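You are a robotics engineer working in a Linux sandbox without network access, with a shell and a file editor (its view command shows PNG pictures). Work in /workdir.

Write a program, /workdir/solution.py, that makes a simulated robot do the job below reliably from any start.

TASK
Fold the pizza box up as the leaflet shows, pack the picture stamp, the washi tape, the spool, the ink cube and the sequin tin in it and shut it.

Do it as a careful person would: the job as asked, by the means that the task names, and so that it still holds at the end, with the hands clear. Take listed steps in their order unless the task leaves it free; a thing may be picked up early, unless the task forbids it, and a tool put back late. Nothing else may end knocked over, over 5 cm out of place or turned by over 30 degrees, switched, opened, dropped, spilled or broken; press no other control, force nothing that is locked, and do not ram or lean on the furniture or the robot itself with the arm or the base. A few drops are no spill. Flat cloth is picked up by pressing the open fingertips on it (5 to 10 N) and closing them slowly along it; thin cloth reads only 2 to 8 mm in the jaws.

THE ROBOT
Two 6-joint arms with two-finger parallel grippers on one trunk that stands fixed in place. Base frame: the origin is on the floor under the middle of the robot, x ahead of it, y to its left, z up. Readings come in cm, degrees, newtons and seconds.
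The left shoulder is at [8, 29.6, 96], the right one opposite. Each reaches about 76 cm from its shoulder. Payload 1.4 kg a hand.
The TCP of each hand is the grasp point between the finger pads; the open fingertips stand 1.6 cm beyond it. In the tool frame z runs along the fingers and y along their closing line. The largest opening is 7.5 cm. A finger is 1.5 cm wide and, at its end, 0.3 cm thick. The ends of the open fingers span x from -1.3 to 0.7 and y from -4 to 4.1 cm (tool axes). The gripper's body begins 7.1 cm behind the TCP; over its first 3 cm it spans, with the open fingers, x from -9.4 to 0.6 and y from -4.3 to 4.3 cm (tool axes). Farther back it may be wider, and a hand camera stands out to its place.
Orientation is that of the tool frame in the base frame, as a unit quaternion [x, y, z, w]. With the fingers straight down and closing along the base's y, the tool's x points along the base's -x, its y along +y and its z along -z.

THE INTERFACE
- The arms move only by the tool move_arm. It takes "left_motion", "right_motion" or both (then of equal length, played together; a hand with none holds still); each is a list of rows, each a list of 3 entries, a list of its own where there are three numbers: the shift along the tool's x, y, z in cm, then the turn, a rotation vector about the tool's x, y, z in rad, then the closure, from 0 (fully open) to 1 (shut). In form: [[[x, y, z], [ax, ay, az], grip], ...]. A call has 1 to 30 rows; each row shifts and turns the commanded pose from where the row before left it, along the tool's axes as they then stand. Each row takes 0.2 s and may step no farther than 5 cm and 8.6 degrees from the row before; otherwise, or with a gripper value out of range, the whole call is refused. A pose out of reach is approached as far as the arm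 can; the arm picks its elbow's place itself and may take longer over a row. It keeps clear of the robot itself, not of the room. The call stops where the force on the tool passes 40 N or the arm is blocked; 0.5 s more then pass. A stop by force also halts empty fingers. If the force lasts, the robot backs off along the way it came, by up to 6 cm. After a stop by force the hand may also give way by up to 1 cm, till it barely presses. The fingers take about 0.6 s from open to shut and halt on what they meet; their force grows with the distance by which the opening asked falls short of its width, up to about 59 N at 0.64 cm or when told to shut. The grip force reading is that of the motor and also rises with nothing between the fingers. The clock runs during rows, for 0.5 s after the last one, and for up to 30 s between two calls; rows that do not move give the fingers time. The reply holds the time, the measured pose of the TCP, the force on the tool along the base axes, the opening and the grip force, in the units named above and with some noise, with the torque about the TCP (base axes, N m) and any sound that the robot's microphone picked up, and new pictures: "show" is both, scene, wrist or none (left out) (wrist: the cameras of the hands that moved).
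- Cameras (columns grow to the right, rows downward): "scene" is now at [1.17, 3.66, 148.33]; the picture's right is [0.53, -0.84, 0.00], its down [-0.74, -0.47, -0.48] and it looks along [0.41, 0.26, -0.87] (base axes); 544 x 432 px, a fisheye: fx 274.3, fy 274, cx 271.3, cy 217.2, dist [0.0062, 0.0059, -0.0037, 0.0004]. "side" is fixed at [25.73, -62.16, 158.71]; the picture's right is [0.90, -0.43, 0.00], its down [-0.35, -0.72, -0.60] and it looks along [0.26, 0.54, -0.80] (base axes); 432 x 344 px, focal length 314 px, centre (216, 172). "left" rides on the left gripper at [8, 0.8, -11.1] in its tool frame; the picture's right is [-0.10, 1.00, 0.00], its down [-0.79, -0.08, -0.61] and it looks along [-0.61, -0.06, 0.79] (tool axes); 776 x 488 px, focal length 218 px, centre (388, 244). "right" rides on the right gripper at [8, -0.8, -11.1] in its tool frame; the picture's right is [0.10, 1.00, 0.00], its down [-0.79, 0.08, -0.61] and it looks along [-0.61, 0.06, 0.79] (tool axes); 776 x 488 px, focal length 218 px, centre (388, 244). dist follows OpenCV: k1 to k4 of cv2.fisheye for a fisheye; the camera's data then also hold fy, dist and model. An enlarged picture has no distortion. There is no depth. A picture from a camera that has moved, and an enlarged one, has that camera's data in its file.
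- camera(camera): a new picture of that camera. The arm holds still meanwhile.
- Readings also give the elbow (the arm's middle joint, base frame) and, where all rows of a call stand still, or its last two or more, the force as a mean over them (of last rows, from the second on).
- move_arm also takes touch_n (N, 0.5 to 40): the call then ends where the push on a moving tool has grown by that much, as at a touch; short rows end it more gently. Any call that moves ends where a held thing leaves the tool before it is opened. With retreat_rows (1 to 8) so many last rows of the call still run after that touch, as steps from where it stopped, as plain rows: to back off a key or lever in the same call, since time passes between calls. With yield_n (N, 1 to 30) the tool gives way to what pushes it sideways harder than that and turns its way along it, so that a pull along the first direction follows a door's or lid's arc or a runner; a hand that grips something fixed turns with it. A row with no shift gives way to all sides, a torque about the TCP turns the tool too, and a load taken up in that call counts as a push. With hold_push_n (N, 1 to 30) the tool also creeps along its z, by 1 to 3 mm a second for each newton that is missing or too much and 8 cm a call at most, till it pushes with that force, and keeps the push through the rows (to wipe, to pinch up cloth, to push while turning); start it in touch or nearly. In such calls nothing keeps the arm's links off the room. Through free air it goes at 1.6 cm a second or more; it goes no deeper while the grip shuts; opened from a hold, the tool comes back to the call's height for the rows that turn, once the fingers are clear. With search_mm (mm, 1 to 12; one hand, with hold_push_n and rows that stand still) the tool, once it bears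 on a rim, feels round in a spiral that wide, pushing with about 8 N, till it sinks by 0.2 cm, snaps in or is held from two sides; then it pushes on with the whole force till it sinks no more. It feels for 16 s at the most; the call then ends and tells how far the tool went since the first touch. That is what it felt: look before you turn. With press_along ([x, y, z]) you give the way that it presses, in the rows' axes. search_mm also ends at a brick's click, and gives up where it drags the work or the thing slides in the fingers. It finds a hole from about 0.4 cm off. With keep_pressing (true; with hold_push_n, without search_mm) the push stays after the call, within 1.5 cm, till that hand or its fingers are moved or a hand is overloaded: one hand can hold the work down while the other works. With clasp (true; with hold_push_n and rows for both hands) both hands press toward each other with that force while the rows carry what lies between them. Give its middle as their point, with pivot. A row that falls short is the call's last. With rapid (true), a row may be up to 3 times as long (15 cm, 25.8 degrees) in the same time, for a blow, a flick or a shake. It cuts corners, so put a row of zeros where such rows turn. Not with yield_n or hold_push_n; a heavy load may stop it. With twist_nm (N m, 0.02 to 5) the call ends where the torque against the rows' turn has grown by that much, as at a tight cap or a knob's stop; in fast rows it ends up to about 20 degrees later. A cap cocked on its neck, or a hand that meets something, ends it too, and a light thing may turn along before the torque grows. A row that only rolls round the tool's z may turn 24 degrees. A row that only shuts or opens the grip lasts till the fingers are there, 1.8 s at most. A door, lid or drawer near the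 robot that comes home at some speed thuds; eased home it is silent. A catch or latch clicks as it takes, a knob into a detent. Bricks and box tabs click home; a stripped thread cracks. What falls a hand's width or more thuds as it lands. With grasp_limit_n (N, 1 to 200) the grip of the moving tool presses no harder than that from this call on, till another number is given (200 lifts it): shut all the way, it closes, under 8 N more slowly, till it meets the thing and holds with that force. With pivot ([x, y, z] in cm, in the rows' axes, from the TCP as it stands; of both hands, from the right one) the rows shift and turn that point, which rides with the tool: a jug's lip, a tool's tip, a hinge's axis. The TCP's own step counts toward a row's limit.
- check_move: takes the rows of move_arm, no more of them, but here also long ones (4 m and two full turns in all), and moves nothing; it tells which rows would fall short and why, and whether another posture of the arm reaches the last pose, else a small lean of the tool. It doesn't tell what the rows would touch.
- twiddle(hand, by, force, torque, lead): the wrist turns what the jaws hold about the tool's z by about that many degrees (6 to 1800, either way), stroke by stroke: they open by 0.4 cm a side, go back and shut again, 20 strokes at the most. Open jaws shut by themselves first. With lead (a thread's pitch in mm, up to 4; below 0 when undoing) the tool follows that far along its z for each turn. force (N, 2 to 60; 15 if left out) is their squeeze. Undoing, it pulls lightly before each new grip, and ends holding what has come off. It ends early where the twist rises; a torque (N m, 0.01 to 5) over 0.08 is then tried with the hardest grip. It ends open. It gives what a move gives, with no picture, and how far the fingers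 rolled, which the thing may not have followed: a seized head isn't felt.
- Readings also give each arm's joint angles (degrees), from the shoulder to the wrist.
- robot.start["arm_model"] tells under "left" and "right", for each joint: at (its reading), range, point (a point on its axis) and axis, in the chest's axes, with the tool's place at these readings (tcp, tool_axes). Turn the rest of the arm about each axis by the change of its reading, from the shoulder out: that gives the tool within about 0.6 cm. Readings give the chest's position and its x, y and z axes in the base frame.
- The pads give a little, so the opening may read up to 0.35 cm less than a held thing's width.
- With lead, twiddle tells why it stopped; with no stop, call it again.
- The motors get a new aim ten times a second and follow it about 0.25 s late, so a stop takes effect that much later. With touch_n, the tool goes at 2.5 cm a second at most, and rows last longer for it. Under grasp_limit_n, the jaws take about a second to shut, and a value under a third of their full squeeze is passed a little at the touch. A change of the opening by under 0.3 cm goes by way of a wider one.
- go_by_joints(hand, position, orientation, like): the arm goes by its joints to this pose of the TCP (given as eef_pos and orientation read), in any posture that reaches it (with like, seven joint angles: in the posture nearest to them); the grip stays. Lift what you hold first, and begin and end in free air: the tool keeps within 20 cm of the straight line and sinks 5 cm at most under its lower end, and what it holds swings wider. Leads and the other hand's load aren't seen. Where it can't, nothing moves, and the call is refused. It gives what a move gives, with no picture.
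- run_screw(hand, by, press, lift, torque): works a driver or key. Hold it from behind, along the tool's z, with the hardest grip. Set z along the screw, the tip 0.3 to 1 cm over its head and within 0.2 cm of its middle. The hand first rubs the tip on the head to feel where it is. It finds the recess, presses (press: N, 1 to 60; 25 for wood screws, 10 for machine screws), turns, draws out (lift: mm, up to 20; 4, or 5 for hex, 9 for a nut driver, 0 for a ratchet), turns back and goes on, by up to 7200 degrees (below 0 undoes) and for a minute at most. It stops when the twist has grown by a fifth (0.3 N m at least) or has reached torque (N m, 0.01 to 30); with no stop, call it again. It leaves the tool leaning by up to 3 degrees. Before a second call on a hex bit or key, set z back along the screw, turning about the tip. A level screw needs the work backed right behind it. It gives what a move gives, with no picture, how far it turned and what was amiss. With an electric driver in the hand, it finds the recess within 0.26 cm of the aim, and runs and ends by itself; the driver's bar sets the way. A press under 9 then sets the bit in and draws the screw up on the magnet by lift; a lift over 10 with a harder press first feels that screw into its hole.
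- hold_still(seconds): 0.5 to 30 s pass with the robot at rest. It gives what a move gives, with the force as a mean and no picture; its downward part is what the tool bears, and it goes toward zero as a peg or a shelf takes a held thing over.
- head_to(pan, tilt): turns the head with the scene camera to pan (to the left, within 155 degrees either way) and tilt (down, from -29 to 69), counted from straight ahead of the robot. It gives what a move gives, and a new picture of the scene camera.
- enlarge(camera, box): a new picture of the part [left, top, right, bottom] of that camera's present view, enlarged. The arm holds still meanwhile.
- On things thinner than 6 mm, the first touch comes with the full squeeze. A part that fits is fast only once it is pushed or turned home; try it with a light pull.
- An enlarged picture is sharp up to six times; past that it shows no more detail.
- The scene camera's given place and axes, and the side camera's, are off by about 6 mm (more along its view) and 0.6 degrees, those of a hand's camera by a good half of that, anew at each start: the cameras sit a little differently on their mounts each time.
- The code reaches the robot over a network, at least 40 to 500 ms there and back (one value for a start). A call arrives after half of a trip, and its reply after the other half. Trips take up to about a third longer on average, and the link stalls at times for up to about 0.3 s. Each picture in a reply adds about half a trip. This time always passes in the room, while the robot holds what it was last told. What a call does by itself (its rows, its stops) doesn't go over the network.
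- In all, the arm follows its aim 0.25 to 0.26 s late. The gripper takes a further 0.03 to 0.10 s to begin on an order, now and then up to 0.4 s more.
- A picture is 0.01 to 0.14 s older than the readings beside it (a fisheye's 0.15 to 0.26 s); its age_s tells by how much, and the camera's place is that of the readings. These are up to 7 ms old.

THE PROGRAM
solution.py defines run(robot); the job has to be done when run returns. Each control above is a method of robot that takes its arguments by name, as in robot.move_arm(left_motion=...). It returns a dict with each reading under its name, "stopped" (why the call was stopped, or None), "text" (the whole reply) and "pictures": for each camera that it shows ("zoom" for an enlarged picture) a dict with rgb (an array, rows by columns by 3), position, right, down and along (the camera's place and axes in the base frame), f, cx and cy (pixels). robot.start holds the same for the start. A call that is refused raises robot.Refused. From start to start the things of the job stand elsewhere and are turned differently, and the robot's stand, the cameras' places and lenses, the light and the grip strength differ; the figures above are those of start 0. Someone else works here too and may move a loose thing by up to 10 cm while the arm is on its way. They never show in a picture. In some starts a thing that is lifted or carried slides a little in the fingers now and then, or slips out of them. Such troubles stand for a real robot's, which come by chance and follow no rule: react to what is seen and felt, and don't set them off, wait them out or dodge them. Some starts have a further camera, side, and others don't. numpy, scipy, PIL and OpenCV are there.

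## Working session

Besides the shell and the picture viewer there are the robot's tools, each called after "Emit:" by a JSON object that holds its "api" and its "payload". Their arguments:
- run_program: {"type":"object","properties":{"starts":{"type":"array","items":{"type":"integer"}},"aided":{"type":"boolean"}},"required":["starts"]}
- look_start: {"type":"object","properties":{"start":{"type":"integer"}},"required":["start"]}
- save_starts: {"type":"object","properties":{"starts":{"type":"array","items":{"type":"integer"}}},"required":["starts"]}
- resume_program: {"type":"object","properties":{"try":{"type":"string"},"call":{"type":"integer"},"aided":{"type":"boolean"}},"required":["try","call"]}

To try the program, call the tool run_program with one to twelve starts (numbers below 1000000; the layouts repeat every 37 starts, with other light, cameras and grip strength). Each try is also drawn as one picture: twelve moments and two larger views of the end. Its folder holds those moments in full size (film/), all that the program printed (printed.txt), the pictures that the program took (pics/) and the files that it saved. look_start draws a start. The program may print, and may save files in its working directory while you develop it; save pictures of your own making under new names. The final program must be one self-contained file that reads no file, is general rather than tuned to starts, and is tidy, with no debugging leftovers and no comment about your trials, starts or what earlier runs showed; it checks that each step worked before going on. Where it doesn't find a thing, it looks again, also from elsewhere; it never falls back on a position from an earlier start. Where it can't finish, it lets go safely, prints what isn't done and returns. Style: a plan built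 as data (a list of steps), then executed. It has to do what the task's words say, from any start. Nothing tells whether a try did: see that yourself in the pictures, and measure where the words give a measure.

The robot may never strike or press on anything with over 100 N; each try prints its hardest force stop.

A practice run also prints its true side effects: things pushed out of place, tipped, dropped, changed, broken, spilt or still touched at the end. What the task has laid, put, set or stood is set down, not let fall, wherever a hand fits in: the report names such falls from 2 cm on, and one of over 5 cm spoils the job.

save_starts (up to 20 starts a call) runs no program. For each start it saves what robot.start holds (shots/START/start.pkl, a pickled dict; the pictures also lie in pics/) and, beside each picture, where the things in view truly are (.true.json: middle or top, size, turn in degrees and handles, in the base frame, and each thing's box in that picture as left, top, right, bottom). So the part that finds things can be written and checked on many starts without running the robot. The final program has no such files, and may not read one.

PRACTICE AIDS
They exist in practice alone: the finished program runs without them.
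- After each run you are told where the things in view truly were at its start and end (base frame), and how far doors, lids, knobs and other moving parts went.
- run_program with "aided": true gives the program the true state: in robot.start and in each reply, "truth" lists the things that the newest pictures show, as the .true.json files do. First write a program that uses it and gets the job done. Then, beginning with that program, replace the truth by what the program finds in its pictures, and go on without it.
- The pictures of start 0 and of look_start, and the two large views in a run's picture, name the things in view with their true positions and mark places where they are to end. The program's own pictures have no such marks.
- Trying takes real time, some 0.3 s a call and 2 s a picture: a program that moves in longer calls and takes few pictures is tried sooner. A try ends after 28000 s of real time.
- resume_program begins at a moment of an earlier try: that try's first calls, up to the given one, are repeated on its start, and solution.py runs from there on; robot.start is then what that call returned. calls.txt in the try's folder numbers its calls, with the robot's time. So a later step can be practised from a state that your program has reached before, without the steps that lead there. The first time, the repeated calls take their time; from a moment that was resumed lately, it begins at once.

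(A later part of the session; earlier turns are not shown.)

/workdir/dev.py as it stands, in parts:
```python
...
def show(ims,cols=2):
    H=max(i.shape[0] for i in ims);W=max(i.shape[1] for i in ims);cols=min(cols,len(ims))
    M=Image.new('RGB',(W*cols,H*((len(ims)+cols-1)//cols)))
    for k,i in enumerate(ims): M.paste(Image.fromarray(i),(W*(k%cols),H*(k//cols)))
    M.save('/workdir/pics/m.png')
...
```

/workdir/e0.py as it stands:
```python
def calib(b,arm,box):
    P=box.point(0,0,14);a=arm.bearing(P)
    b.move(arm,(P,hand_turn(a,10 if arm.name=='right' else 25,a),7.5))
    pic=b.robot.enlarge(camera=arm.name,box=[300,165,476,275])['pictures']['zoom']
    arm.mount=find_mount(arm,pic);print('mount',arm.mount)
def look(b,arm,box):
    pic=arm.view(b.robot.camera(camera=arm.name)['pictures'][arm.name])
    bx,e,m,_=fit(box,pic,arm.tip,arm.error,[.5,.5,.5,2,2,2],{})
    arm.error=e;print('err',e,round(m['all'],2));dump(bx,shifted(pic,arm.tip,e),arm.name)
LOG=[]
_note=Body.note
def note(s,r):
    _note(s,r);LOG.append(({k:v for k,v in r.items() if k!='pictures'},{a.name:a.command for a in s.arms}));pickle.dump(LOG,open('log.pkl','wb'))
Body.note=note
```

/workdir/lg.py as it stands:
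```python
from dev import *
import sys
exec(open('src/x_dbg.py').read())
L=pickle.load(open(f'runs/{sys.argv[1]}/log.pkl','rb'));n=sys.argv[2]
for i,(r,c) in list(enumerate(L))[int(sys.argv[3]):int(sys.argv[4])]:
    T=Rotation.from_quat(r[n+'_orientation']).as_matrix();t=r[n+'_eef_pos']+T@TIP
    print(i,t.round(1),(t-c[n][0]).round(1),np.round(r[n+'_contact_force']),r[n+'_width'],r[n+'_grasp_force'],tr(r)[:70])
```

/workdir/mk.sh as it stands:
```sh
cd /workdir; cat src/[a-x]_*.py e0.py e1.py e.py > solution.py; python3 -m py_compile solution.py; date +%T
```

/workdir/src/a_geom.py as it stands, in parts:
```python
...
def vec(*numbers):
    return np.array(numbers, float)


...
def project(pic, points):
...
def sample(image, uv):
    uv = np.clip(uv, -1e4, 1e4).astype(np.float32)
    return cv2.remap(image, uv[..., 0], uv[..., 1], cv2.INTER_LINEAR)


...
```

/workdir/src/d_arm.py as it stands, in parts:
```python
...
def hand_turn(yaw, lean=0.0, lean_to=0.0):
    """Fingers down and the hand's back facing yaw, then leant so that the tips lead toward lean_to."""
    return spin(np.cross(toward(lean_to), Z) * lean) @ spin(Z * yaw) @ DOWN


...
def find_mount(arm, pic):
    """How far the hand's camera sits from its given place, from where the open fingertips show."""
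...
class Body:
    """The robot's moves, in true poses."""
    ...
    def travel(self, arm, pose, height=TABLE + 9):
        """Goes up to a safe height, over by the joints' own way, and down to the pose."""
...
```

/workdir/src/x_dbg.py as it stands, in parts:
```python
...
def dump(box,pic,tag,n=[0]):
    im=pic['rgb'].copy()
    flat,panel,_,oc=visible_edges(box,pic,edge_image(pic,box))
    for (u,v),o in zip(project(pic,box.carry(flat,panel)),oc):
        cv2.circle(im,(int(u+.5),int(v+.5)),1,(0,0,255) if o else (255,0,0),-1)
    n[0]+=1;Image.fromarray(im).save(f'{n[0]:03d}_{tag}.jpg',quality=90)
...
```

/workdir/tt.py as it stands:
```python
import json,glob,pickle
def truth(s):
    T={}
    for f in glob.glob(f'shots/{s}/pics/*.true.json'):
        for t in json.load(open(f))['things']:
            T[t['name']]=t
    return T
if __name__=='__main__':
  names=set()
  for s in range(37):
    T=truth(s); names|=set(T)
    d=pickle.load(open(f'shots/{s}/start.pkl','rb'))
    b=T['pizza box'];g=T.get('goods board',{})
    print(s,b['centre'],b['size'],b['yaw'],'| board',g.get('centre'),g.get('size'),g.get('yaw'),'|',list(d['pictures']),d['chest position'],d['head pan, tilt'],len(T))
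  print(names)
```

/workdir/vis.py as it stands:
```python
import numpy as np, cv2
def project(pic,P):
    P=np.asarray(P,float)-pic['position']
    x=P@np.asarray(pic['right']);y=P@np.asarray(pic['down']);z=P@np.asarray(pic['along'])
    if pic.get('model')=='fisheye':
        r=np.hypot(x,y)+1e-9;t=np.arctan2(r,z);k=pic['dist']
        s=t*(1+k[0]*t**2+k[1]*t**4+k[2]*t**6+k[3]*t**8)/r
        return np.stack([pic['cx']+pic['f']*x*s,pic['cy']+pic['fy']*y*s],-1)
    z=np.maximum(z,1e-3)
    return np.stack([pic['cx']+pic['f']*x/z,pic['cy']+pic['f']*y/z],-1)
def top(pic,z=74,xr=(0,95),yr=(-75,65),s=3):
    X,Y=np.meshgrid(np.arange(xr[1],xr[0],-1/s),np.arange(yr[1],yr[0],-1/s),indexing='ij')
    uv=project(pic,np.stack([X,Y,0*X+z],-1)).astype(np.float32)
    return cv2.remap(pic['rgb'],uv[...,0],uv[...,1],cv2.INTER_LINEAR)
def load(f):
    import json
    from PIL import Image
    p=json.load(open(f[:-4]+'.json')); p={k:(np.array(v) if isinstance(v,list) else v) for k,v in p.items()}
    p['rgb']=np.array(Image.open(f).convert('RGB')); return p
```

Emit:
{"api": "resume_program", "payload": {"try": "030_start8", "call": 182, "aided": true}}

```text
start 8: the program ran to its end; ended at 439 s after 27 calls; force stops 3, the hardest at 60 N; side effects: swap box inner is still touched; picture: runs/032_start8/film.png
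truly, at the start (base frame, cm): pizza box middle [39.3, -10.4, 74.1], turned 179.0 degrees; picture stamp middle [46.9, 28.5, 75.9], turned -79.0 degrees; pizza box inside top [39.3, -10.6, 74.3], turned 179.0 degrees; washi tape middle [56.1, 29.5, 75.7], turned -85.0 degrees; spool middle [52.2, 21.7, 76.3], turned -85.0 degrees; ink cube middle [42.6, 20.6, 75.8], turned -94.0 degrees; sequin tin middle [37.8, 27.6, 75.9], turned -85.0 degrees; pizza box right side middle [28.6, -10.2, 74.1], turned to -0.0 degrees (shut 90.0, open 0.0); pizza box right front ear middle [28.9, 1.1, 74.1], turned to -0.0 degrees (shut 90.0, open 0.0); pizza box front wall middle [39.6, 0.8, 74.1], turned to -0.0 degrees (shut 90.0, open 0.0); pizza box wall top middle [39.6, 3.7, 74.1], turned to -0.0 degrees (shut 90.0, open 0.0); pizza box right back ear middle [28.4, -21.4, 74.1], turned to 0.0 degrees (shut 90.0, open 0.0); pizza box inner wall middle [39.7, 6.6, 74.1], turned to -0.0 degrees (shut 90.0, open 0.0); pizza box back wall middle [39.1, -21.6, 74.1], turned to -0.0 degrees (shut 90.0, open 0.0); pizza box left side middle [50.0, -10.6, 74.1], turned to -0.0 degrees (shut 90.0, open 0.0); pizza box left front ear middle [50.3, 0.6, 74.1], turned to -0.0 degrees (shut 90.0, open 0.0)
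truly, at the end (base frame, cm): pizza box middle [45.5, -30.5, 74.2], turned -150.0 degrees; picture stamp middle [46.9, 28.5, 75.9], turned -79.0 degrees; pizza box inside top [45.6, -30.6, 74.3], turned -150.0 degrees; washi tape middle [56.1, 29.5, 75.7], turned -85.0 degrees; spool middle [52.2, 21.7, 76.3], turned -85.0 degrees; ink cube middle [42.6, 20.6, 75.8], turned -94.0 degrees; sequin tin middle [37.8, 27.6, 75.9], turned -85.0 degrees; pizza box inner wall middle [41.2, -22.9, 79.2], turned to 115.8 degrees (shut 90.0, open 0.0); pizza box wall top middle [40.0, -20.9, 79.0], turned to 3.5 degrees (shut 90.0, open 0.0); pizza box front wall middle [40.7, -22.0, 76.4], turned to 63.2 degrees (shut 90.0, open 0.0); pizza box right front ear middle [36.8, -25.8, 76.7], turned to 88.1 degrees (shut 90.0, open 0.0); pizza box left front ear middle [45.9, -20.6, 76.7], turned to 88.1 degrees (shut 90.0, open 0.0); pizza box right side middle [38.5, -34.5, 76.7], turned to 90.0 degrees (shut 90.0, open 0.0); pizza box left side middle [52.6, -26.4, 76.7], turned to 90.0 degrees (shut 90.0, open 0.0); pizza box left back ear middle [54.3, -35.2, 76.7], turned to 86.6 degrees (shut 90.0, open 0.0); pizza box right back ear middle [45.2, -40.6, 76.7], turned to 83.6 degrees (shut 90.0, open 0.0)
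truly, parts that move: pizza box right side turns from 90 (shut) to 0 (open) degrees: -0 at the start, -0 to 90 on the way, 90 at the end; pizza box right front ear turns from 90 (shut) to 0 (open) degrees: -0 at the start, -0 to 118.2 on the way, 88.1 at the end; pizza box front wall turns from 90 (shut) to 0 (open) degrees: -0 at the start, -0 to 88.1 on the way, 63.2 at the end; pizza box wall top turns from 90 (shut) to 0 (open) degrees: -0 at the start, -0 to 3.5 on the way, 3.5 at the end; pizza box right back ear turns from 90 (shut) to 0 (open) degrees: 0 at the start, 0 to 83.7 on the way, 83.6 at the end; pizza box inner wall turns from 90 (shut) to 0 (open) degrees: -0 at the start, -0 to 115.8 on the way, 115.8 at the end; pizza box back wall turns from 90 (shut) to 0 (open) degrees: -0 at the start, -0 to -0 on the way, -0 at the end; pizza box left side turns from 90 (shut) to 0 (open) degrees: -0 at the start, -0 to 90 on the way, 90 at the end
10 (0, -1, 0) [66. 90.  1.] [-6. -1.  0.] 3.86 0.0 fti 56 2 94 ears 76 86 71 72 45.3 -27.5 
[78. 90.  1.] [-6. -1.  3.] 4.07 0.0 fti 69 2 94 ears 94 90 70 72 45.4 -27.7 
[90. 90.  2.] [6. 2. 2.] 4.41 0.1 fti 82 2 93 ears 115 110 74 75 45.6 -28.1 
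[90. 98.  2.] [4. 2. 4.] 4.19 0.1 fti 87 2 93 ears 122 116 77 77 45.6 -28.3 
[ 90. 106.   3.] [ 6.  2. 12.] 3.93 3.0 fti 88 2 93 ears 124 118 78 78 45.6 -28.3 
10 (0, -1, 0) [66. 84.  1.] [ 2.  2. -1.] 3.05 0.1 fti 56 2 93 ears 78 86 76 76 45.7 -28.7 
[78. 84.  1.] [3. 2. 2.] 3.55 3.7 fti 59 2 97 ears 79 86 75 76 46.1 -29.6 
[90. 84.  2.] [-6.  1.  3.] 3.56 0.0 fti 69 2 97 ears 94 90 75 76 46.3 -30.2 
[90. 92.  2.] [-5. -1.  4.] 3.41 0.5 fti 75 2 97 ears 102 98 76 76 46.4 -30.3 
[ 90. 100.   3.] [-2.  0.  6.] 3.42 0.6 fti 77 2 97 ears 106 102 76 77 46.4 -30.3 
[ 90 120   3] [-3.  1. 15.] 2.47 0.1 fti 81 2 97 ears 111 107 78 78 46.3 -30.2 
[ 90 135   3] [ 4.  1. 22.] 2.05 0.1 fti 80 2 98 ears 111 107 79 79 46.3 -30.2 
[ 90 150   3] [ 4.  2. 28.] 1.56 0.2 fti 80 2 99 ears 111 106 80 80 46.3 -30.2 
[ 90 165   3] [ 1.  2. 29.] 1.01 0.1 fti 79 2 101 ears 110 106 81 81 46.3 -30.2 
[ 90 176   3] [ 3.  3. 30.] 0.63 0.2 fti 76 2 103 ears 107 102 82 82 46.3 -30.2 
pinch [-1.  1. 15.] 0.0 0.0 fti 74 2 103 ears 95 99 81 81 46.3 -30.4 stopped in row 3 (ri
press [ 0.  1. 15.] 0.0 0.4 fti 69 4 114 ears 88 88 89 89 45.9 -30.4 stopped in row 3 (ri
rolled [ 2.  3. 13.] 3.27 0.1 fti 63 4 116 ears 88 88 90 90 45.5 -30.5 stopped in row 3 (ri
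```

```bash
cd /workdir
cat > e.py <<'EOF'
def run(robot):
    b=Body(robot);pics={}
    for arm,s in ((b.left,1),(b.right,-1)):
        b.travel(arm,(vec(30,40*s,100),hand_turn(-20*s,0),7.5))
    r=robot.head_to(pan=0,tilt=62);pics['scene']=r['pictures']['scene'];pics['truth']=r['truth']
    for arm in b.arms:
        r=robot.camera(camera=arm.name);pics[arm.name]=r['pictures'][arm.name];pics['truth']+=r['truth']
        print(find_mount(arm,robot.enlarge(camera=arm.name,box=[300,165,476,275])['pictures']['zoom']))
    uv=project(pics['scene'],[vec(x,y,75) for x in (22,68) for y in (-8,52)])
    r=robot.enlarge(camera='scene',box=[int(v) for v in (*uv.min(0),*uv.max(0))]);pics['zoom']=r['pictures']['zoom'];pics['truth']+=r['truth']
    pickle.dump(pics,open('survey.pkl','wb'))
    robot.head_to(pan=0,tilt=-25)
EOF
sh mk.sh
```

```text
14:49:43
```

Emit:
{"api": "run_program", "payload": {"starts": [0,1,5,10,35,14], "aided": true}}

```text
start 0: the program ran to its end; ended at 11 s after 9 calls; force stops 0; side effects: none; picture: runs/033_start0/film.png
truly, at the start (base frame, cm): pizza box middle [50.9, -13.6, 74.1], turned 153.0 degrees; picture stamp middle [49.8, 21.5, 75.9], turned -59.0 degrees; pizza box inside top [50.9, -13.7, 74.3], turned 153.0 degrees; washi tape middle [58.1, 25.5, 75.7], turned -65.0 degrees; spool middle [57.0, 16.9, 76.3], turned -65.0 degrees; ink cube middle [48.4, 12.7, 75.8], turned -74.0 degrees; sequin tin middle [41.5, 17.6, 75.9], turned -65.0 degrees; goods board middle [51.3, 18.4, 74.4], turned -65.0 degrees; pizza box right side middle [41.4, -8.7, 74.1], turned to 0.0 degrees (shut 90.0, open 0.0); pizza box right back ear middle [36.3, -18.6, 74.1], turned to 0.0 degrees (shut 90.0, open 0.0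); pizza box right front ear middle [46.6, 1.3, 74.1], turned to -0.0 degrees (shut 90.0, open 0.0); pizza box right lid wing middle [32.1, -28.9, 74.1], turned to 0.0 degrees (shut 90.0, open 0.0); pizza box back wall middle [45.8, -23.6, 74.1], turned to -0.0 degrees (shut 90.0, open 0.0); pizza box front wall middle [56.1, -3.6, 74.1], turned to -0.0 degrees (shut 90.0, open 0.0); pizza box inner wall middle [58.7, 1.5, 74.1], turned to -0.0 degrees (shut 90.0, open 0.0); pizza box wall top middle [57.4, -1.1, 74.1], turned to -0.0 degrees (shut 90.0, open 0.0)
truly, at the end (base frame, cm): pizza box middle [50.9, -13.6, 74.1], turned 153.0 degrees; picture stamp middle [49.8, 21.5, 75.9], turned -59.0 degrees; pizza box inside top [50.9, -13.7, 74.3], turned 153.0 degrees; washi tape middle [58.1, 25.5, 75.7], turned -65.0 degrees; spool middle [57.0, 16.9, 76.3], turned -65.0 degrees; ink cube middle [48.4, 12.7, 75.8], turned -74.0 degrees; sequin tin middle [41.5, 17.6, 75.9], turned -65.0 degrees; pizza box lid flap middle [36.1, -42.1, 74.1], turned to 0.0 degrees (shut 90.0, open 0.0); pizza box right lid wing middle [32.1, -28.9, 74.1], turned to 0.0 degrees (shut 90.0, open 0.0); pizza box lid middle [40.8, -33.1, 74.1], turned to 0.0 degrees (shut 90.0, open 0.0); pizza box left lid wing middle [49.3, -37.8, 74.1], turned to 0.0 degrees (shut 90.0, open 0.0); pizza box right back ear middle [36.3, -18.6, 74.1], turned to 0.0 degrees (shut 90.0, open 0.0); pizza box back wall middle [45.8, -23.6, 74.1], turned to -0.0 degrees (shut 90.0, open 0.0); pizza box left back ear middle [55.3, -28.4, 74.1], turned to 0.0 degrees (shut 90.0, open 0.0); goods board middle [51.3, 18.4, 74.4], turned -65.0 degrees; pizza box right side middle [41.4, -8.7, 74.1], turned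 to 0.0 degrees (shut 90.0, open 0.0)
truly, parts that move: pizza box right side turns from 90 (shut) to 0 (open) degrees: 0 at the start, 0 to 0 on the way, 0 at the end; pizza box right back ear turns from 90 (shut) to 0 (open) degrees: 0 at the start, 0 to 0 on the way, 0 at the end; pizza box right front ear turns from 90 (shut) to 0 (open) degrees: -0 at the start, -0 to -0 on the way, -0 at the end; pizza box right lid wing turns from 90 (shut) to 0 (open) degrees: 0 at the start, 0 to 0 on the way, 0 at the end; pizza box back wall turns from 90 (shut) to 0 (open) degrees: -0 at the start, -0 to -0 on the way, -0 at the end; pizza box front wall turns from 90 (shut) to 0 (open) degrees: -0 at the start, -0 to -0 on the way, -0 at the end; pizza box inner wall turns from 90 (shut) to 0 (open) degrees: -0 at the start, -0 to -0 on the way, -0 at the end; pizza box wall top turns from 90 (shut) to 0 (open) degrees: -0 at the start, -0 to -0 on the way, -0 at the end
None
[ 0.22 -0.07 -0.51]

start 1: the program ran to its end; ended at 9 s after 9 calls; force stops 0; side effects: none; picture: runs/033_start1/film.png
truly, at the start (base frame, cm): pizza box middle [51.2, -23.7, 74.1], turned -6.0 degrees; picture stamp middle [51.0, 17.4, 75.9], turned 80.0 degrees; pizza box inside top [51.2, -23.5, 74.3], turned -6.0 degrees; washi tape middle [42.1, 19.7, 75.7], turned 74.0 degrees; spool middle [48.5, 25.6, 76.3], turned 74.0 degrees; ink cube middle [57.8, 23.2, 75.8], turned 65.0 degrees; sequin tin middle [59.8, 15.0, 75.9], turned 74.0 degrees; pizza box left back ear middle [41.6, -11.5, 74.1], turned to 0.0 degrees (shut 90.0, open 0.0); pizza box left lid wing middle [43.7, -0.6, 74.1], turned to 0.0 degrees (shut 90.0, open 0.0); pizza box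 left side middle [40.5, -22.7, 74.1], turned to -0.0 degrees (shut 90.0, open 0.0); pizza box back wall middle [52.3, -12.5, 74.1], turned to -0.0 degrees (shut 90.0, open 0.0); pizza box lid middle [53.3, -1.9, 74.1], turned to 0.0 degrees (shut 90.0, open 0.0); pizza box left front ear middle [39.5, -33.8, 74.1], turned to -0.0 degrees (shut 90.0, open 0.0); pizza box lid flap middle [54.3, 8.3, 74.1], turned to 0.0 degrees (shut 90.0, open 0.0); pizza box right lid wing middle [63.0, -2.5, 74.1], turned to 0.0 degrees (shut 90.0, open 0.0); pizza box right back ear middle [62.9, -13.6, 74.1], turned to 0.0 degrees (shut 90.0, open 0.0)
truly, at the end (base frame, cm): pizza box middle [51.2, -23.7, 74.1], turned -6.0 degrees; picture stamp middle [51.0, 17.4, 75.9], turned 80.0 degrees; pizza box inside top [51.2, -23.5, 74.3], turned -6.0 degrees; washi tape middle [42.1, 19.7, 75.7], turned 74.0 degrees; spool middle [48.5, 25.6, 76.3], turned 74.0 degrees; ink cube middle [57.8, 23.2, 75.8], turned 65.0 degrees; sequin tin middle [59.8, 15.0, 75.9], turned 74.0 degrees; pizza box left front ear middle [39.5, -33.8, 74.1], turned to -0.0 degrees (shut 90.0, open 0.0); pizza box inner wall middle [49.5, -40.6, 74.1], turned to -0.0 degrees (shut 90.0, open 0.0); pizza box wall top middle [49.8, -37.7, 74.1], turned to -0.0 degrees (shut 90.0, open 0.0); pizza box left side middle [40.5, -22.7, 74.1], turned to -0.0 degrees (shut 90.0, open 0.0); pizza box front wall middle [50.1, -34.9, 74.1], turned to -0.0 degrees (shut 90.0, open 0.0); goods board middle [51.9, 20.7, 74.4], turned 74.0 degrees; pizza box left back ear middle [41.6, -11.5, 74.1], turned to 0.0 degrees (shut 90.0, open 0.0); pizza box right front ear middle [60.8, -35.9, 74.1], turned to -0.0 degrees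 (shut 90.0, open 0.0); pizza box right side middle [61.9, -24.7, 74.1], turned to -0.0 degrees (shut 90.0, open 0.0)
truly, parts that move: pizza box left back ear turns from 90 (shut) to 0 (open) degrees: 0 at the start, 0 to 0 on the way, 0 at the end; pizza box left lid wing turns from 90 (shut) to 0 (open) degrees: 0 at the start, 0 to 0 on the way, 0 at the end; pizza box left side turns from 90 (shut) to 0 (open) degrees: -0 at the start, -0 to -0 on the way, -0 at the end; pizza box back wall turns from 90 (shut) to 0 (open) degrees: -0 at the start, -0 to -0 on the way, -0 at the end; pizza box lid turns from 90 (shut) to 0 (open) degrees: 0 at the start, 0 to 0 on the way, 0 at the end; pizza box left front ear turns from 90 (shut) to 0 (open) degrees: -0 at the start, -0 to -0 on the way, -0 at the end; pizza box lid flap turns from 90 (shut) to 0 (open) degrees: 0 at the start, 0 to 0 on the way, 0 at the end; pizza box right lid wing turns from 90 (shut) to 0 (open) degrees: 0 at the start, 0 to 0 on the way, 0 at the end
None
[ 0.16 -0.05 -0.45]

start 5: the program ran to its end; ended at 11 s after 9 calls; force stops 0; side effects: none; picture: runs/033_start5/film.png
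truly, at the start (base frame, cm): pizza box middle [55.2, -31.3, 74.1], turned 144.0 degrees; picture stamp middle [58.1, 21.3, 75.9], turned 61.0 degrees; pizza box inside top [55.1, -31.5, 74.3], turned 144.0 degrees; washi tape middle [50.4, 26.4, 75.7], turned 55.0 degrees; spool middle [58.4, 29.9, 76.3], turned 55.0 degrees; ink cube middle [66.4, 24.6, 75.8], turned 46.0 degrees; sequin tin middle [65.7, 16.1, 75.9], turned 55.0 degrees; pizza box right side middle [46.5, -25.1, 74.1], turned to 0.0 degrees (shut 90.0, open 0.0); pizza box right back ear middle [40.0, -34.2, 74.1], turned to 0.0 degrees (shut 90.0, open 0.0); pizza box right front ear middle [53.1, -16.0, 74.1], turned to -0.0 degrees (shut 90.0, open 0.0); pizza box right lid wing middle [34.4, -43.8, 74.1], turned to 0.0 degrees (shut 90.0, open 0.0); pizza box back wall middle [48.7, -40.5, 74.1], turned to -0.0 degrees (shut 90.0, open 0.0); pizza box front wall middle [61.8, -22.2, 74.1], turned to -0.0 degrees (shut 90.0, open 0.0); pizza box wall top middle [63.5, -19.9, 74.1], turned to -0.0 degrees (shut 90.0, open 0.0); pizza box inner wall middle [65.2, -17.6, 74.1], turned to 0.0 degrees (shut 90.0, open 0.0); pizza box lid middle [42.4, -49.1, 74.1], turned to -0.0 degrees (shut 90.0, open 0.0)
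truly, at the end (base frame, cm): pizza box middle [55.2, -31.3, 74.1], turned 144.0 degrees; picture stamp middle [58.1, 21.3, 75.9], turned 61.0 degrees; pizza box inside top [55.1, -31.5, 74.3], turned 144.0 degrees; washi tape middle [50.4, 26.4, 75.7], turned 55.0 degrees; spool middle [58.4, 29.9, 76.3], turned 55.0 degrees; ink cube middle [66.4, 24.6, 75.8], turned 46.0 degrees; sequin tin middle [65.7, 16.1, 75.9], turned 55.0 degrees; pizza box right lid wing middle [34.4, -43.8, 74.1], turned to 0.0 degrees (shut 90.0, open 0.0); pizza box right back ear middle [40.0, -34.2, 74.1], turned to 0.0 degrees (shut 90.0, open 0.0); pizza box lid middle [42.4, -49.1, 74.1], turned to -0.0 degrees (shut 90.0, open 0.0); pizza box lid flap middle [36.5, -57.4, 74.1], turned to 0.0 degrees (shut 90.0, open 0.0); pizza box back wall middle [48.7, -40.5, 74.1], turned to -0.0 degrees (shut 90.0, open 0.0); pizza box right side middle [46.5, -25.1, 74.1], turned to 0.0 degrees (shut 90.0, open 0.0); pizza box left lid wing middle [50.1, -55.1, 74.1], turned to 0.0 degrees (shut 90.0, open 0.0); pizza box left back ear middle [57.4, -46.7, 74.1], turned to 0.0 degrees (shut 90.0, open 0.0); pizza box right front ear middle [53.1, -16.0, 74.1], turned to -0.0 degrees (shut 90.0, open 0.0)
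truly, parts that move: pizza box right side turns from 90 (shut) to 0 (open) degrees: 0 at the start, 0 to 0 on the way, 0 at the end; pizza box right back ear turns from 90 (shut) to 0 (open) degrees: 0 at the start, 0 to 0 on the way, 0 at the end; pizza box right front ear turns from 90 (shut) to 0 (open) degrees: -0 at the start, -0 to -0 on the way, -0 at the end; pizza box right lid wing turns from 90 (shut) to 0 (open) degrees: 0 at the start, 0 to 0 on the way, 0 at the end; pizza box back wall turns from 90 (shut) to 0 (open) degrees: -0 at the start, -0 to -0 on the way, -0 at the end; pizza box front wall turns from 90 (shut) to 0 (open) degrees: -0 at the start, -0 to -0 on the way, -0 at the end; pizza box wall top turns from 90 (shut) to 0 (open) degrees: -0 at the start, -0 to -0 on the way, -0 at the end; pizza box inner wall turns from 90 (shut) to 0 (open) degrees: 0 at the start, 0 to 0 on the way, 0 at the end
None
[-0.14 -0.17 -0.12]

start 10: the program ran to its end; ended at 10 s after 9 calls; force stops 0; side effects: none; picture: runs/033_start10/film.png
truly, at the start (base frame, cm): pizza box middle [50.9, -28.9, 74.1], turned 172.0 degrees; picture stamp middle [54.2, 4.0, 75.9], turned 106.0 degrees; pizza box inside top [50.8, -29.1, 74.3], turned 172.0 degrees; washi tape middle [45.2, 2.1, 75.7], turned 100.0 degrees; spool middle [48.4, 10.2, 76.3], turned 100.0 degrees; ink cube middle [57.8, 12.1, 75.8], turned 91.0 degrees; sequin tin middle [63.3, 5.6, 75.9], turned 100.0 degrees; goods board middle [53.6, 7.3, 74.4], turned 100.0 degrees; pizza box right front ear middle [41.8, -16.3, 74.1], turned to -0.0 degrees (shut 90.0, open 0.0); pizza box right side middle [40.3, -27.5, 74.1], turned to -0.0 degrees (shut 90.0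, open 0.0); pizza box front wall middle [52.4, -17.8, 74.1], turned to -0.0 degrees (shut 90.0, open 0.0); pizza box wall top middle [52.8, -15.0, 74.1], turned to -0.0 degrees (shut 90.0, open 0.0); pizza box inner wall middle [53.2, -12.1, 74.1], turned to -0.0 degrees (shut 90.0, open 0.0); pizza box right back ear middle [38.7, -38.5, 74.1], turned to 0.0 degrees (shut 90.0, open 0.0); pizza box back wall middle [49.3, -40.1, 74.1], turned to -0.0 degrees (shut 90.0, open 0.0); pizza box left front ear middle [63.0, -19.3, 74.1], turned to -0.0 degrees (shut 90.0, open 0.0)
truly, at the end (base frame, cm): pizza box middle [50.9, -28.9, 74.1], turned 172.0 degrees; picture stamp middle [54.2, 4.0, 75.9], turned 106.0 degrees; pizza box inside top [50.8, -29.1, 74.3], turned 172.0 degrees; washi tape middle [45.2, 2.1, 75.7], turned 100.0 degrees; spool middle [48.4, 10.2, 76.3], turned 100.0 degrees; ink cube middle [57.8, 12.1, 75.8], turned 91.0 degrees; sequin tin middle [63.3, 5.6, 75.9], turned 100.0 degrees; pizza box right back ear middle [38.7, -38.5, 74.1], turned to 0.0 degrees (shut 90.0, open 0.0); pizza box right lid wing middle [38.2, -49.6, 74.1], turned to 0.0 degrees (shut 90.0, open 0.0); pizza box right side middle [40.3, -27.5, 74.1], turned to -0.0 degrees (shut 90.0, open 0.0); pizza box back wall middle [49.3, -40.1, 74.1], turned to -0.0 degrees (shut 90.0, open 0.0); pizza box lid middle [47.8, -50.7, 74.1], turned to 0.0 degrees (shut 90.0, open 0.0); pizza box right front ear middle [41.8, -16.3, 74.1], turned to -0.0 degrees (shut 90.0, open 0.0); pizza box lid flap middle [46.4, -60.8, 74.1], turned to 0.0 degrees (shut 90.0, open 0.0); pizza box left back ear middle [59.9, -41.5, 74.1], turned to 0.0 degrees (shut 90.0, open 0.0); pizza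 box left lid wing middle [57.4, -52.3, 74.1], turned to 0.0 degrees (shut 90.0, open 0.0)
truly, parts that move: pizza box right front ear turns from 90 (shut) to 0 (open) degrees: -0 at the start, -0 to -0 on the way, -0 at the end; pizza box right side turns from 90 (shut) to 0 (open) degrees: -0 at the start, -0 to -0 on the way, -0 at the end; pizza box front wall turns from 90 (shut) to 0 (open) degrees: -0 at the start, -0 to -0 on the way, -0 at the end; pizza box wall top turns from 90 (shut) to 0 (open) degrees: -0 at the start, -0 to -0 on the way, -0 at the end; pizza box inner wall turns from 90 (shut) to 0 (open) degrees: -0 at the start, -0 to -0 on the way, -0 at the end; pizza box right back ear turns from 90 (shut) to 0 (open) degrees: 0 at the start, 0 to 0 on the way, 0 at the end; pizza box back wall turns from 90 (shut) to 0 (open) degrees: -0 at the start, -0 to -0 on the way, -0 at the end; pizza box left front ear turns from 90 (shut) to 0 (open) degrees: -0 at the start, -0 to -0 on the way, -0 at the end
[0.47 0.28 0.02]
[-0.43 -0.16 -0.51]

start 35: the program ran to its end; ended at 10 s after 9 calls; force stops 0; side effects: none; picture: runs/033_start35/film.png
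truly, at the start (base frame, cm): pizza box middle [33.0, -30.9, 74.1], turned -172.0 degrees; picture stamp middle [43.1, 7.2, 75.9], turned -79.0 degrees; pizza box inside top [33.0, -31.1, 74.3], turned -172.0 degrees; washi tape middle [52.2, 8.3, 75.7], turned -85.0 degrees; spool middle [48.3, 0.5, 76.3], turned -85.0 degrees; ink cube middle [38.8, -0.6, 75.8], turned -94.0 degrees; sequin tin middle [33.9, 6.4, 75.9], turned -85.0 degrees; pizza box front wall middle [31.4, -19.8, 74.1], turned to -0.0 degrees (shut 90.0, open 0.0); pizza box wall top middle [31.0, -17.0, 74.1], turned to -0.0 degrees (shut 90.0, open 0.0); pizza box inner wall middle [30.6, -14.1, 74.1], turned to -0.0 degrees (shut 90.0, open 0.0); pizza box left front ear middle [42.0, -18.3, 74.1], turned to -0.0 degrees (shut 90.0, open 0.0); goods board middle [43.4, 3.8, 74.4], turned -85.0 degrees; pizza box right front ear middle [20.8, -21.3, 74.1], turned to -0.0 degrees (shut 90.0, open 0.0); pizza box left side middle [43.6, -29.4, 74.1], turned to -0.0 degrees (shut 90.0, open 0.0); pizza box right side middle [22.4, -32.4, 74.1], turned to -0.0 degrees (shut 90.0, open 0.0); pizza box back wall middle [34.6, -42.1, 74.1], turned to -0.0 degrees (shut 90.0, open 0.0)
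truly, at the end (base frame, cm): pizza box middle [33.0, -30.9, 74.1], turned -172.0 degrees; picture stamp middle [43.1, 7.2, 75.9], turned -79.0 degrees; pizza box inside top [33.0, -31.1, 74.3], turned -172.0 degrees; washi tape middle [52.2, 8.3, 75.7], turned -85.0 degrees; spool middle [48.3, 0.5, 76.3], turned -85.0 degrees; ink cube middle [38.8, -0.6, 75.8], turned -94.0 degrees; sequin tin middle [33.9, 6.4, 75.9], turned -85.0 degrees; pizza box back wall middle [34.6, -42.1, 74.1], turned to -0.0 degrees (shut 90.0, open 0.0); pizza box right back ear middle [24.0, -43.5, 74.1], turned to 0.0 degrees (shut 90.0, open 0.0); pizza box right side middle [22.4, -32.4, 74.1], turned to -0.0 degrees (shut 90.0, open 0.0); pizza box lid middle [36.1, -52.7, 74.1], turned to 0.0 degrees (shut 90.0, open 0.0); pizza box right lid wing middle [26.5, -54.3, 74.1], turned to 0.0 degrees (shut 90.0, open 0.0); pizza box left back ear middle [45.2, -40.5, 74.1], turned to 0.0 degrees (shut 90.0, open 0.0); pizza box left side middle [43.6, -29.4, 74.1], turned to -0.0 degrees (shut 90.0, open 0.0); pizza box left lid wing middle [45.7, -51.6, 74.1], turned to 0.0 degrees (shut 90.0, open 0.0); pizza box front wall middle [31.4, -19.8, 74.1], turned to -0.0 degrees (shut 90.0, open 0.0)
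truly, parts that move: pizza box front wall turns from 90 (shut) to 0 (open) degrees: -0 at the start, -0 to -0 on the way, -0 at the end; pizza box wall top turns from 90 (shut) to 0 (open) degrees: -0 at the start, -0 to -0 on the way, -0 at the end; pizza box inner wall turns from 90 (shut) to 0 (open) degrees: -0 at the start, -0 to -0 on the way, -0 at the end; pizza box left front ear turns from 90 (shut) to 0 (open) degrees: -0 at the start, -0 to -0 on the way, -0 at the end; pizza box right front ear turns from 90 (shut) to 0 (open) degrees: -0 at the start, -0 to -0 on the way, -0 at the end; pizza box left side turns from 90 (shut) to 0 (open) degrees: -0 at the start, -0 to -0 on the way, -0 at the end; pizza box right side turns from 90 (shut) to 0 (open) degrees: -0 at the start, -0 to -0 on the way, -0 at the end; pizza box back wall turns from 90 (shut) to 0 (open) degrees: -0 at the start, -0 to -0 on the way, -0 at the end
[ 0.24  0.   -0.07]
[0.32 0.47 0.23]

start 14: the program ran to its end; ended at 11 s after 9 calls; force stops 0; side effects: none; picture: runs/033_start14/film.png
truly, at the start (base frame, cm): pizza box middle [44.0, -9.5, 74.1], turned 153.0 degrees; picture stamp middle [36.2, 26.5, 75.9], turned -180.0 degrees; pizza box inside top [43.9, -9.7, 74.3], turned 153.0 degrees; washi tape middle [35.5, 17.3, 75.7], turned 174.0 degrees; spool middle [28.6, 22.7, 76.3], turned 174.0 degrees; ink cube middle [29.4, 32.2, 75.8], turned 165.0 degrees; sequin tin middle [37.1, 35.7, 75.9], turned 174.0 degrees; pizza box right side middle [34.4, -4.7, 74.1], turned to -0.0 degrees (shut 90.0, open 0.0); pizza box right back ear middle [29.4, -14.7, 74.1], turned to 0.0 degrees (shut 90.0, open 0.0); pizza box right front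 ear middle [39.4, 5.3, 74.1], turned to -0.0 degrees (shut 90.0, open 0.0); goods board middle [32.8, 26.8, 74.4], turned 174.0 degrees; pizza box back wall middle [38.9, -19.6, 74.1], turned to -0.0 degrees (shut 90.0, open 0.0); pizza box right lid wing middle [25.3, -25.1, 74.1], turned to 0.0 degrees (shut 90.0, open 0.0); pizza box front wall middle [49.0, 0.5, 74.1], turned to -0.0 degrees (shut 90.0, open 0.0); pizza box wall top middle [50.3, 3.1, 74.1], turned to -0.0 degrees (shut 90.0, open 0.0); pizza box lid middle [34.2, -29.1, 74.1], turned to 0.0 degrees (shut 90.0, open 0.0)
truly, at the end (base frame, cm): pizza box middle [44.0, -9.5, 74.1], turned 153.0 degrees; picture stamp middle [36.2, 26.5, 75.9], turned -180.0 degrees; pizza box inside top [43.9, -9.7, 74.3], turned 153.0 degrees; washi tape middle [35.5, 17.3, 75.7], turned 174.0 degrees; spool middle [28.6, 22.7, 76.3], turned 174.0 degrees; ink cube middle [29.4, 32.2, 75.8], turned 165.0 degrees; sequin tin middle [37.1, 35.7, 75.9], turned 174.0 degrees; pizza box lid flap middle [29.6, -38.3, 74.1], turned to 0.0 degrees (shut 90.0, open 0.0); pizza box lid middle [34.2, -29.1, 74.1], turned to 0.0 degrees (shut 90.0, open 0.0); goods board middle [32.8, 26.8, 74.4], turned 174.0 degrees; pizza box left lid wing middle [42.7, -33.8, 74.1], turned to 0.0 degrees (shut 90.0, open 0.0); pizza box right lid wing middle [25.3, -25.1, 74.1], turned to 0.0 degrees (shut 90.0, open 0.0); pizza box back wall middle [38.9, -19.6, 74.1], turned to -0.0 degrees (shut 90.0, open 0.0); pizza box left back ear middle [48.5, -24.3, 74.1], turned to 0.0 degrees (shut 90.0, open 0.0); pizza box right back ear middle [29.4, -14.7, 74.1], turned to 0.0 degrees (shut 90.0, open 0.0); pizza box left side middle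 [53.6, -14.3, 74.1], turned to -0.0 degrees (shut 90.0, open 0.0)
truly, parts that move: pizza box right side turns from 90 (shut) to 0 (open) degrees: -0 at the start, -0 to -0 on the way, -0 at the end; pizza box right back ear turns from 90 (shut) to 0 (open) degrees: 0 at the start, 0 to 0 on the way, 0 at the end; pizza box right front ear turns from 90 (shut) to 0 (open) degrees: -0 at the start, -0 to -0 on the way, -0 at the end; pizza box back wall turns from 90 (shut) to 0 (open) degrees: -0 at the start, -0 to -0 on the way, -0 at the end; pizza box right lid wing turns from 90 (shut) to 0 (open) degrees: 0 at the start, 0 to 0 on the way, 0 at the end; pizza box front wall turns from 90 (shut) to 0 (open) degrees: -0 at the start, -0 to -0 on the way, -0 at the end; pizza box wall top turns from 90 (shut) to 0 (open) degrees: -0 at the start, -0 to -0 on the way, -0 at the end; pizza box lid turns from 90 (shut) to 0 (open) degrees: 0 at the start, 0 to 0 on the way, 0 at the end
[-0.51  0.07  0.57]
[-0.03  0.16  0.27]
```

```bash
cd /workdir
python3 -c "
from dev import *
ims=[]
for s in (0,1,5,10,35,14):
    d=pickle.load(open(f'runs/033_start{s}/survey.pkl','rb'))
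    g=np.stack([*np.meshgrid(np.arange(100,5,-.33),np.arange(80,-100,-.33),indexing='ij')],-1);g=np.dstack([g,np.full(g.shape[:2],74)])
    im=sample(d['scene']['rgb'],project(d['scene'],g))
    for x in range(20,100,10): im[int((100-x)/.33),::6]=(255,0,0)
    for y in range(-80,80,20): im[::6,int((80-y)/.33)]=(255,0,0)
    ims.append(im)
show(ims)
"
```

```text
(no output)
```

View /workdir/pics/m.png

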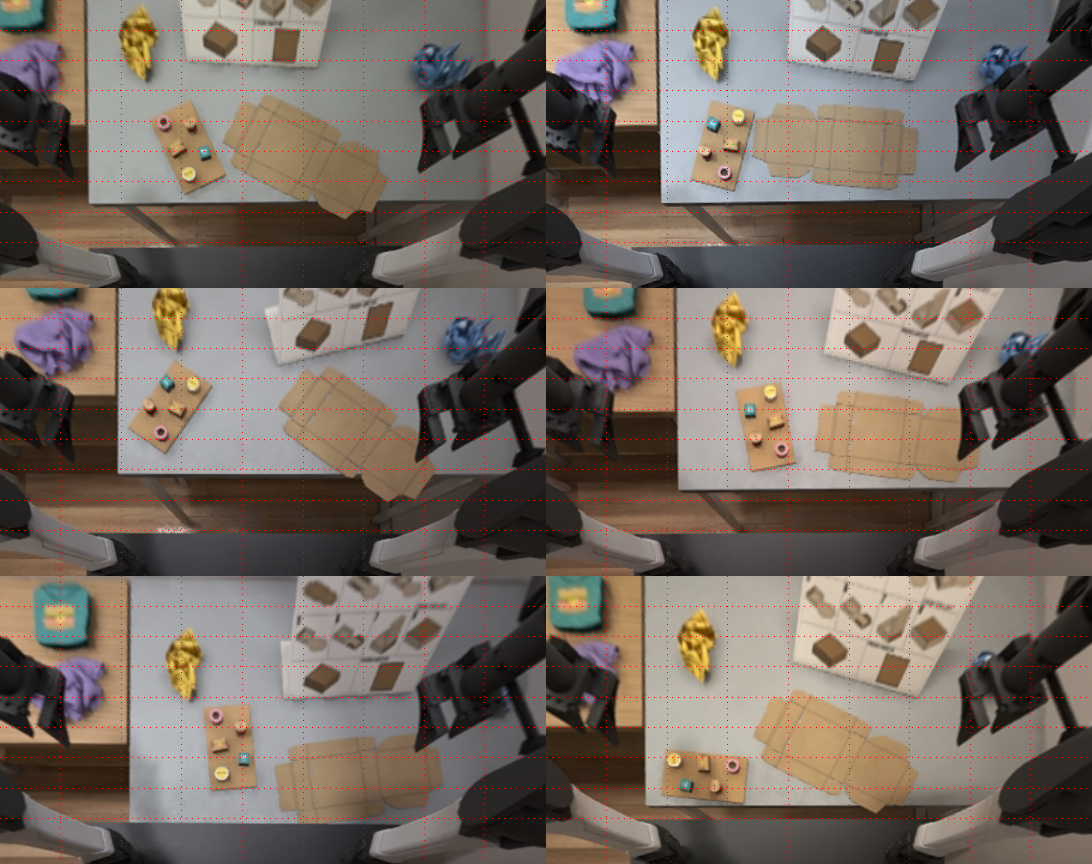

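```bash
cd /workdir
sed -i 's/tr(r)\[:70\]/" ".join(f"{k} {v:.0f}" for k,v in tbox(r).items() if k in sys.argv[5:]),tbox(r)["x"],tbox(r)["y"],(r["stopped"] or "")[:18]/' lg.py; python3 lg.py 030_start8 right 14 36 front inner "left side" "right front ear" | sed 's/right front ear/e/;s/left side/s/'
```

```text
14 [ 38.4 -14.8  73.8] [ 0.1 -1.2  1.2] [ 0.  1. 26.] 7.43 0.1 front 0 inner 90 e 86 s 75 43.9 -24.5 
15 [ 38.4 -14.8  73.8] [ 0.1 -1.2  1.2] [ 1.  0. 27.] 7.22 14.4 front -0 inner 93 e 86 s 75 43.9 -24.5 
16 [ 38.9 -15.1  75.8] [-1.4  1.4  2.3] [ 3.  2. 23.] 5.46 4.1 front 30 inner 102 e 85 s 75 44.1 -24.9 
17 [ 38.7 -14.9  75.3] [ 0.  -0.1 -0.1] [ 4.  1. -2.] 7.48 0.1 front 9 inner 90 e 85 s 75 44.3 -25.5 
18 [ 38.6 -15.3  82.8] [-0.2 -0.1 -0.1] [-0.  1. -2.] 7.48 0.1 front 9 inner 90 e 85 s 75 44.3 -25.5 
19 [ 38.8 -15.9  74. ] [ 0.1 -1.   1. ] [-2.  1. 20.] 6.9 13.5 front 9 inner 95 e 85 s 75 44.3 -25.5 
20 [ 38.9 -16.   76.6] [-1.6  1.6  2.9] [2. 1. 8.] 6.22 1.1 front 20 inner 95 e 85 s 74 44.5 -26.0 stopped in row 13 
21 [ 39.  -15.9  74.8] [ 0.2 -0.3 -0.6] [ 6.  1. -2.] 7.5 0.1 front 20 inner 90 e 85 s 74 44.6 -26.2 
22 [ 39.2 -16.5  82.4] [ 0.  -0.1 -0.5] [ 1.  1. -2.] 7.5 0.0 front 20 inner 90 e 85 s 74 44.6 -26.2 
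23 [ 39.3 -17.   73.7] [ 0.1 -1.2  0.7] [ 0.  4. 30.] 7.15 13.4 front 20 inner 90 e 85 s 74 44.6 -26.2 
24 [ 40.  -17.7  75.8] [-1.2  1.1  2.3] [ 2. -0. 30.] 6.16 3.3 front 65 inner 90 e 85 s 71 44.6 -26.2 
25 [ 39.7 -17.1  74.8] [ 0.3 -0.4 -0.6] [ 4.  2. -1.] 7.45 0.0 front 32 inner 90 e 85 s 71 44.6 -26.3 
26 [ 39.6 -17.3  82.4] [ 0.1 -0.2 -0.5] [-0.  1. -1.] 7.45 0.0 front 32 inner 90 e 85 s 71 44.6 -26.3 
27 [ 39.8 -18.   73.7] [ 0.4 -1.6  0.8] [-0.  1. 27.] 6.5 3.1 front 41 inner 90 e 85 s 71 44.7 -26.4 
28 [ 40.5 -18.7  75.6] [-1.1  0.8  2.4] [ 2. -1. 29.] 5.36 0.0 front 84 inner 78 e 88 s 70 44.7 -26.4 
29 [ 39.9 -17.5  74.8] [ 0.3 -0.3 -0.5] [-1. -1. -1.] 7.52 0.1 front 34 inner 82 e 86 s 70 44.7 -26.5 
30 [ 39.8 -17.4  82.2] [ 0.2 -0.1 -0.7] [-0. -1. -2.] 7.52 0.1 front 34 inner 82 e 86 s 70 44.7 -26.5 
31 [ 39.6 -17.4  82.9] [-0.1 -0.1  0. ] [-2. -0. -2.] 7.52 0.1 front 34 inner 82 e 86 s 70 44.7 -26.5 
32 [ 39.6 -17.5  74.1] [ 0.1 -0.8  1.2] [ 1.  0. 18.] 6.87 0.1 front 36 inner 82 e 86 s 70 44.7 -26.4 
33 [ 40.4 -18.6  75.8] [-1.3  1.1  2.6] [ 4.  1. 23.] 5.12 0.0 front 83 inner 78 e 87 s 70 44.7 -26.4 
34 [ 40.6 -19.1  75.4] [-1.6  1.6  2.9] [ 3.  0. 22.] 3.61 2.1 front 97 inner 71 e 121 s 72 44.7 -26.4 
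35 [ 39.8 -17.8  75.5] [ 0.1 -0.4  0.2] [ 5.  1. -3.] 7.48 0.1 front 54 inner 73 e 86 s 72 44.7 -26.6 
```

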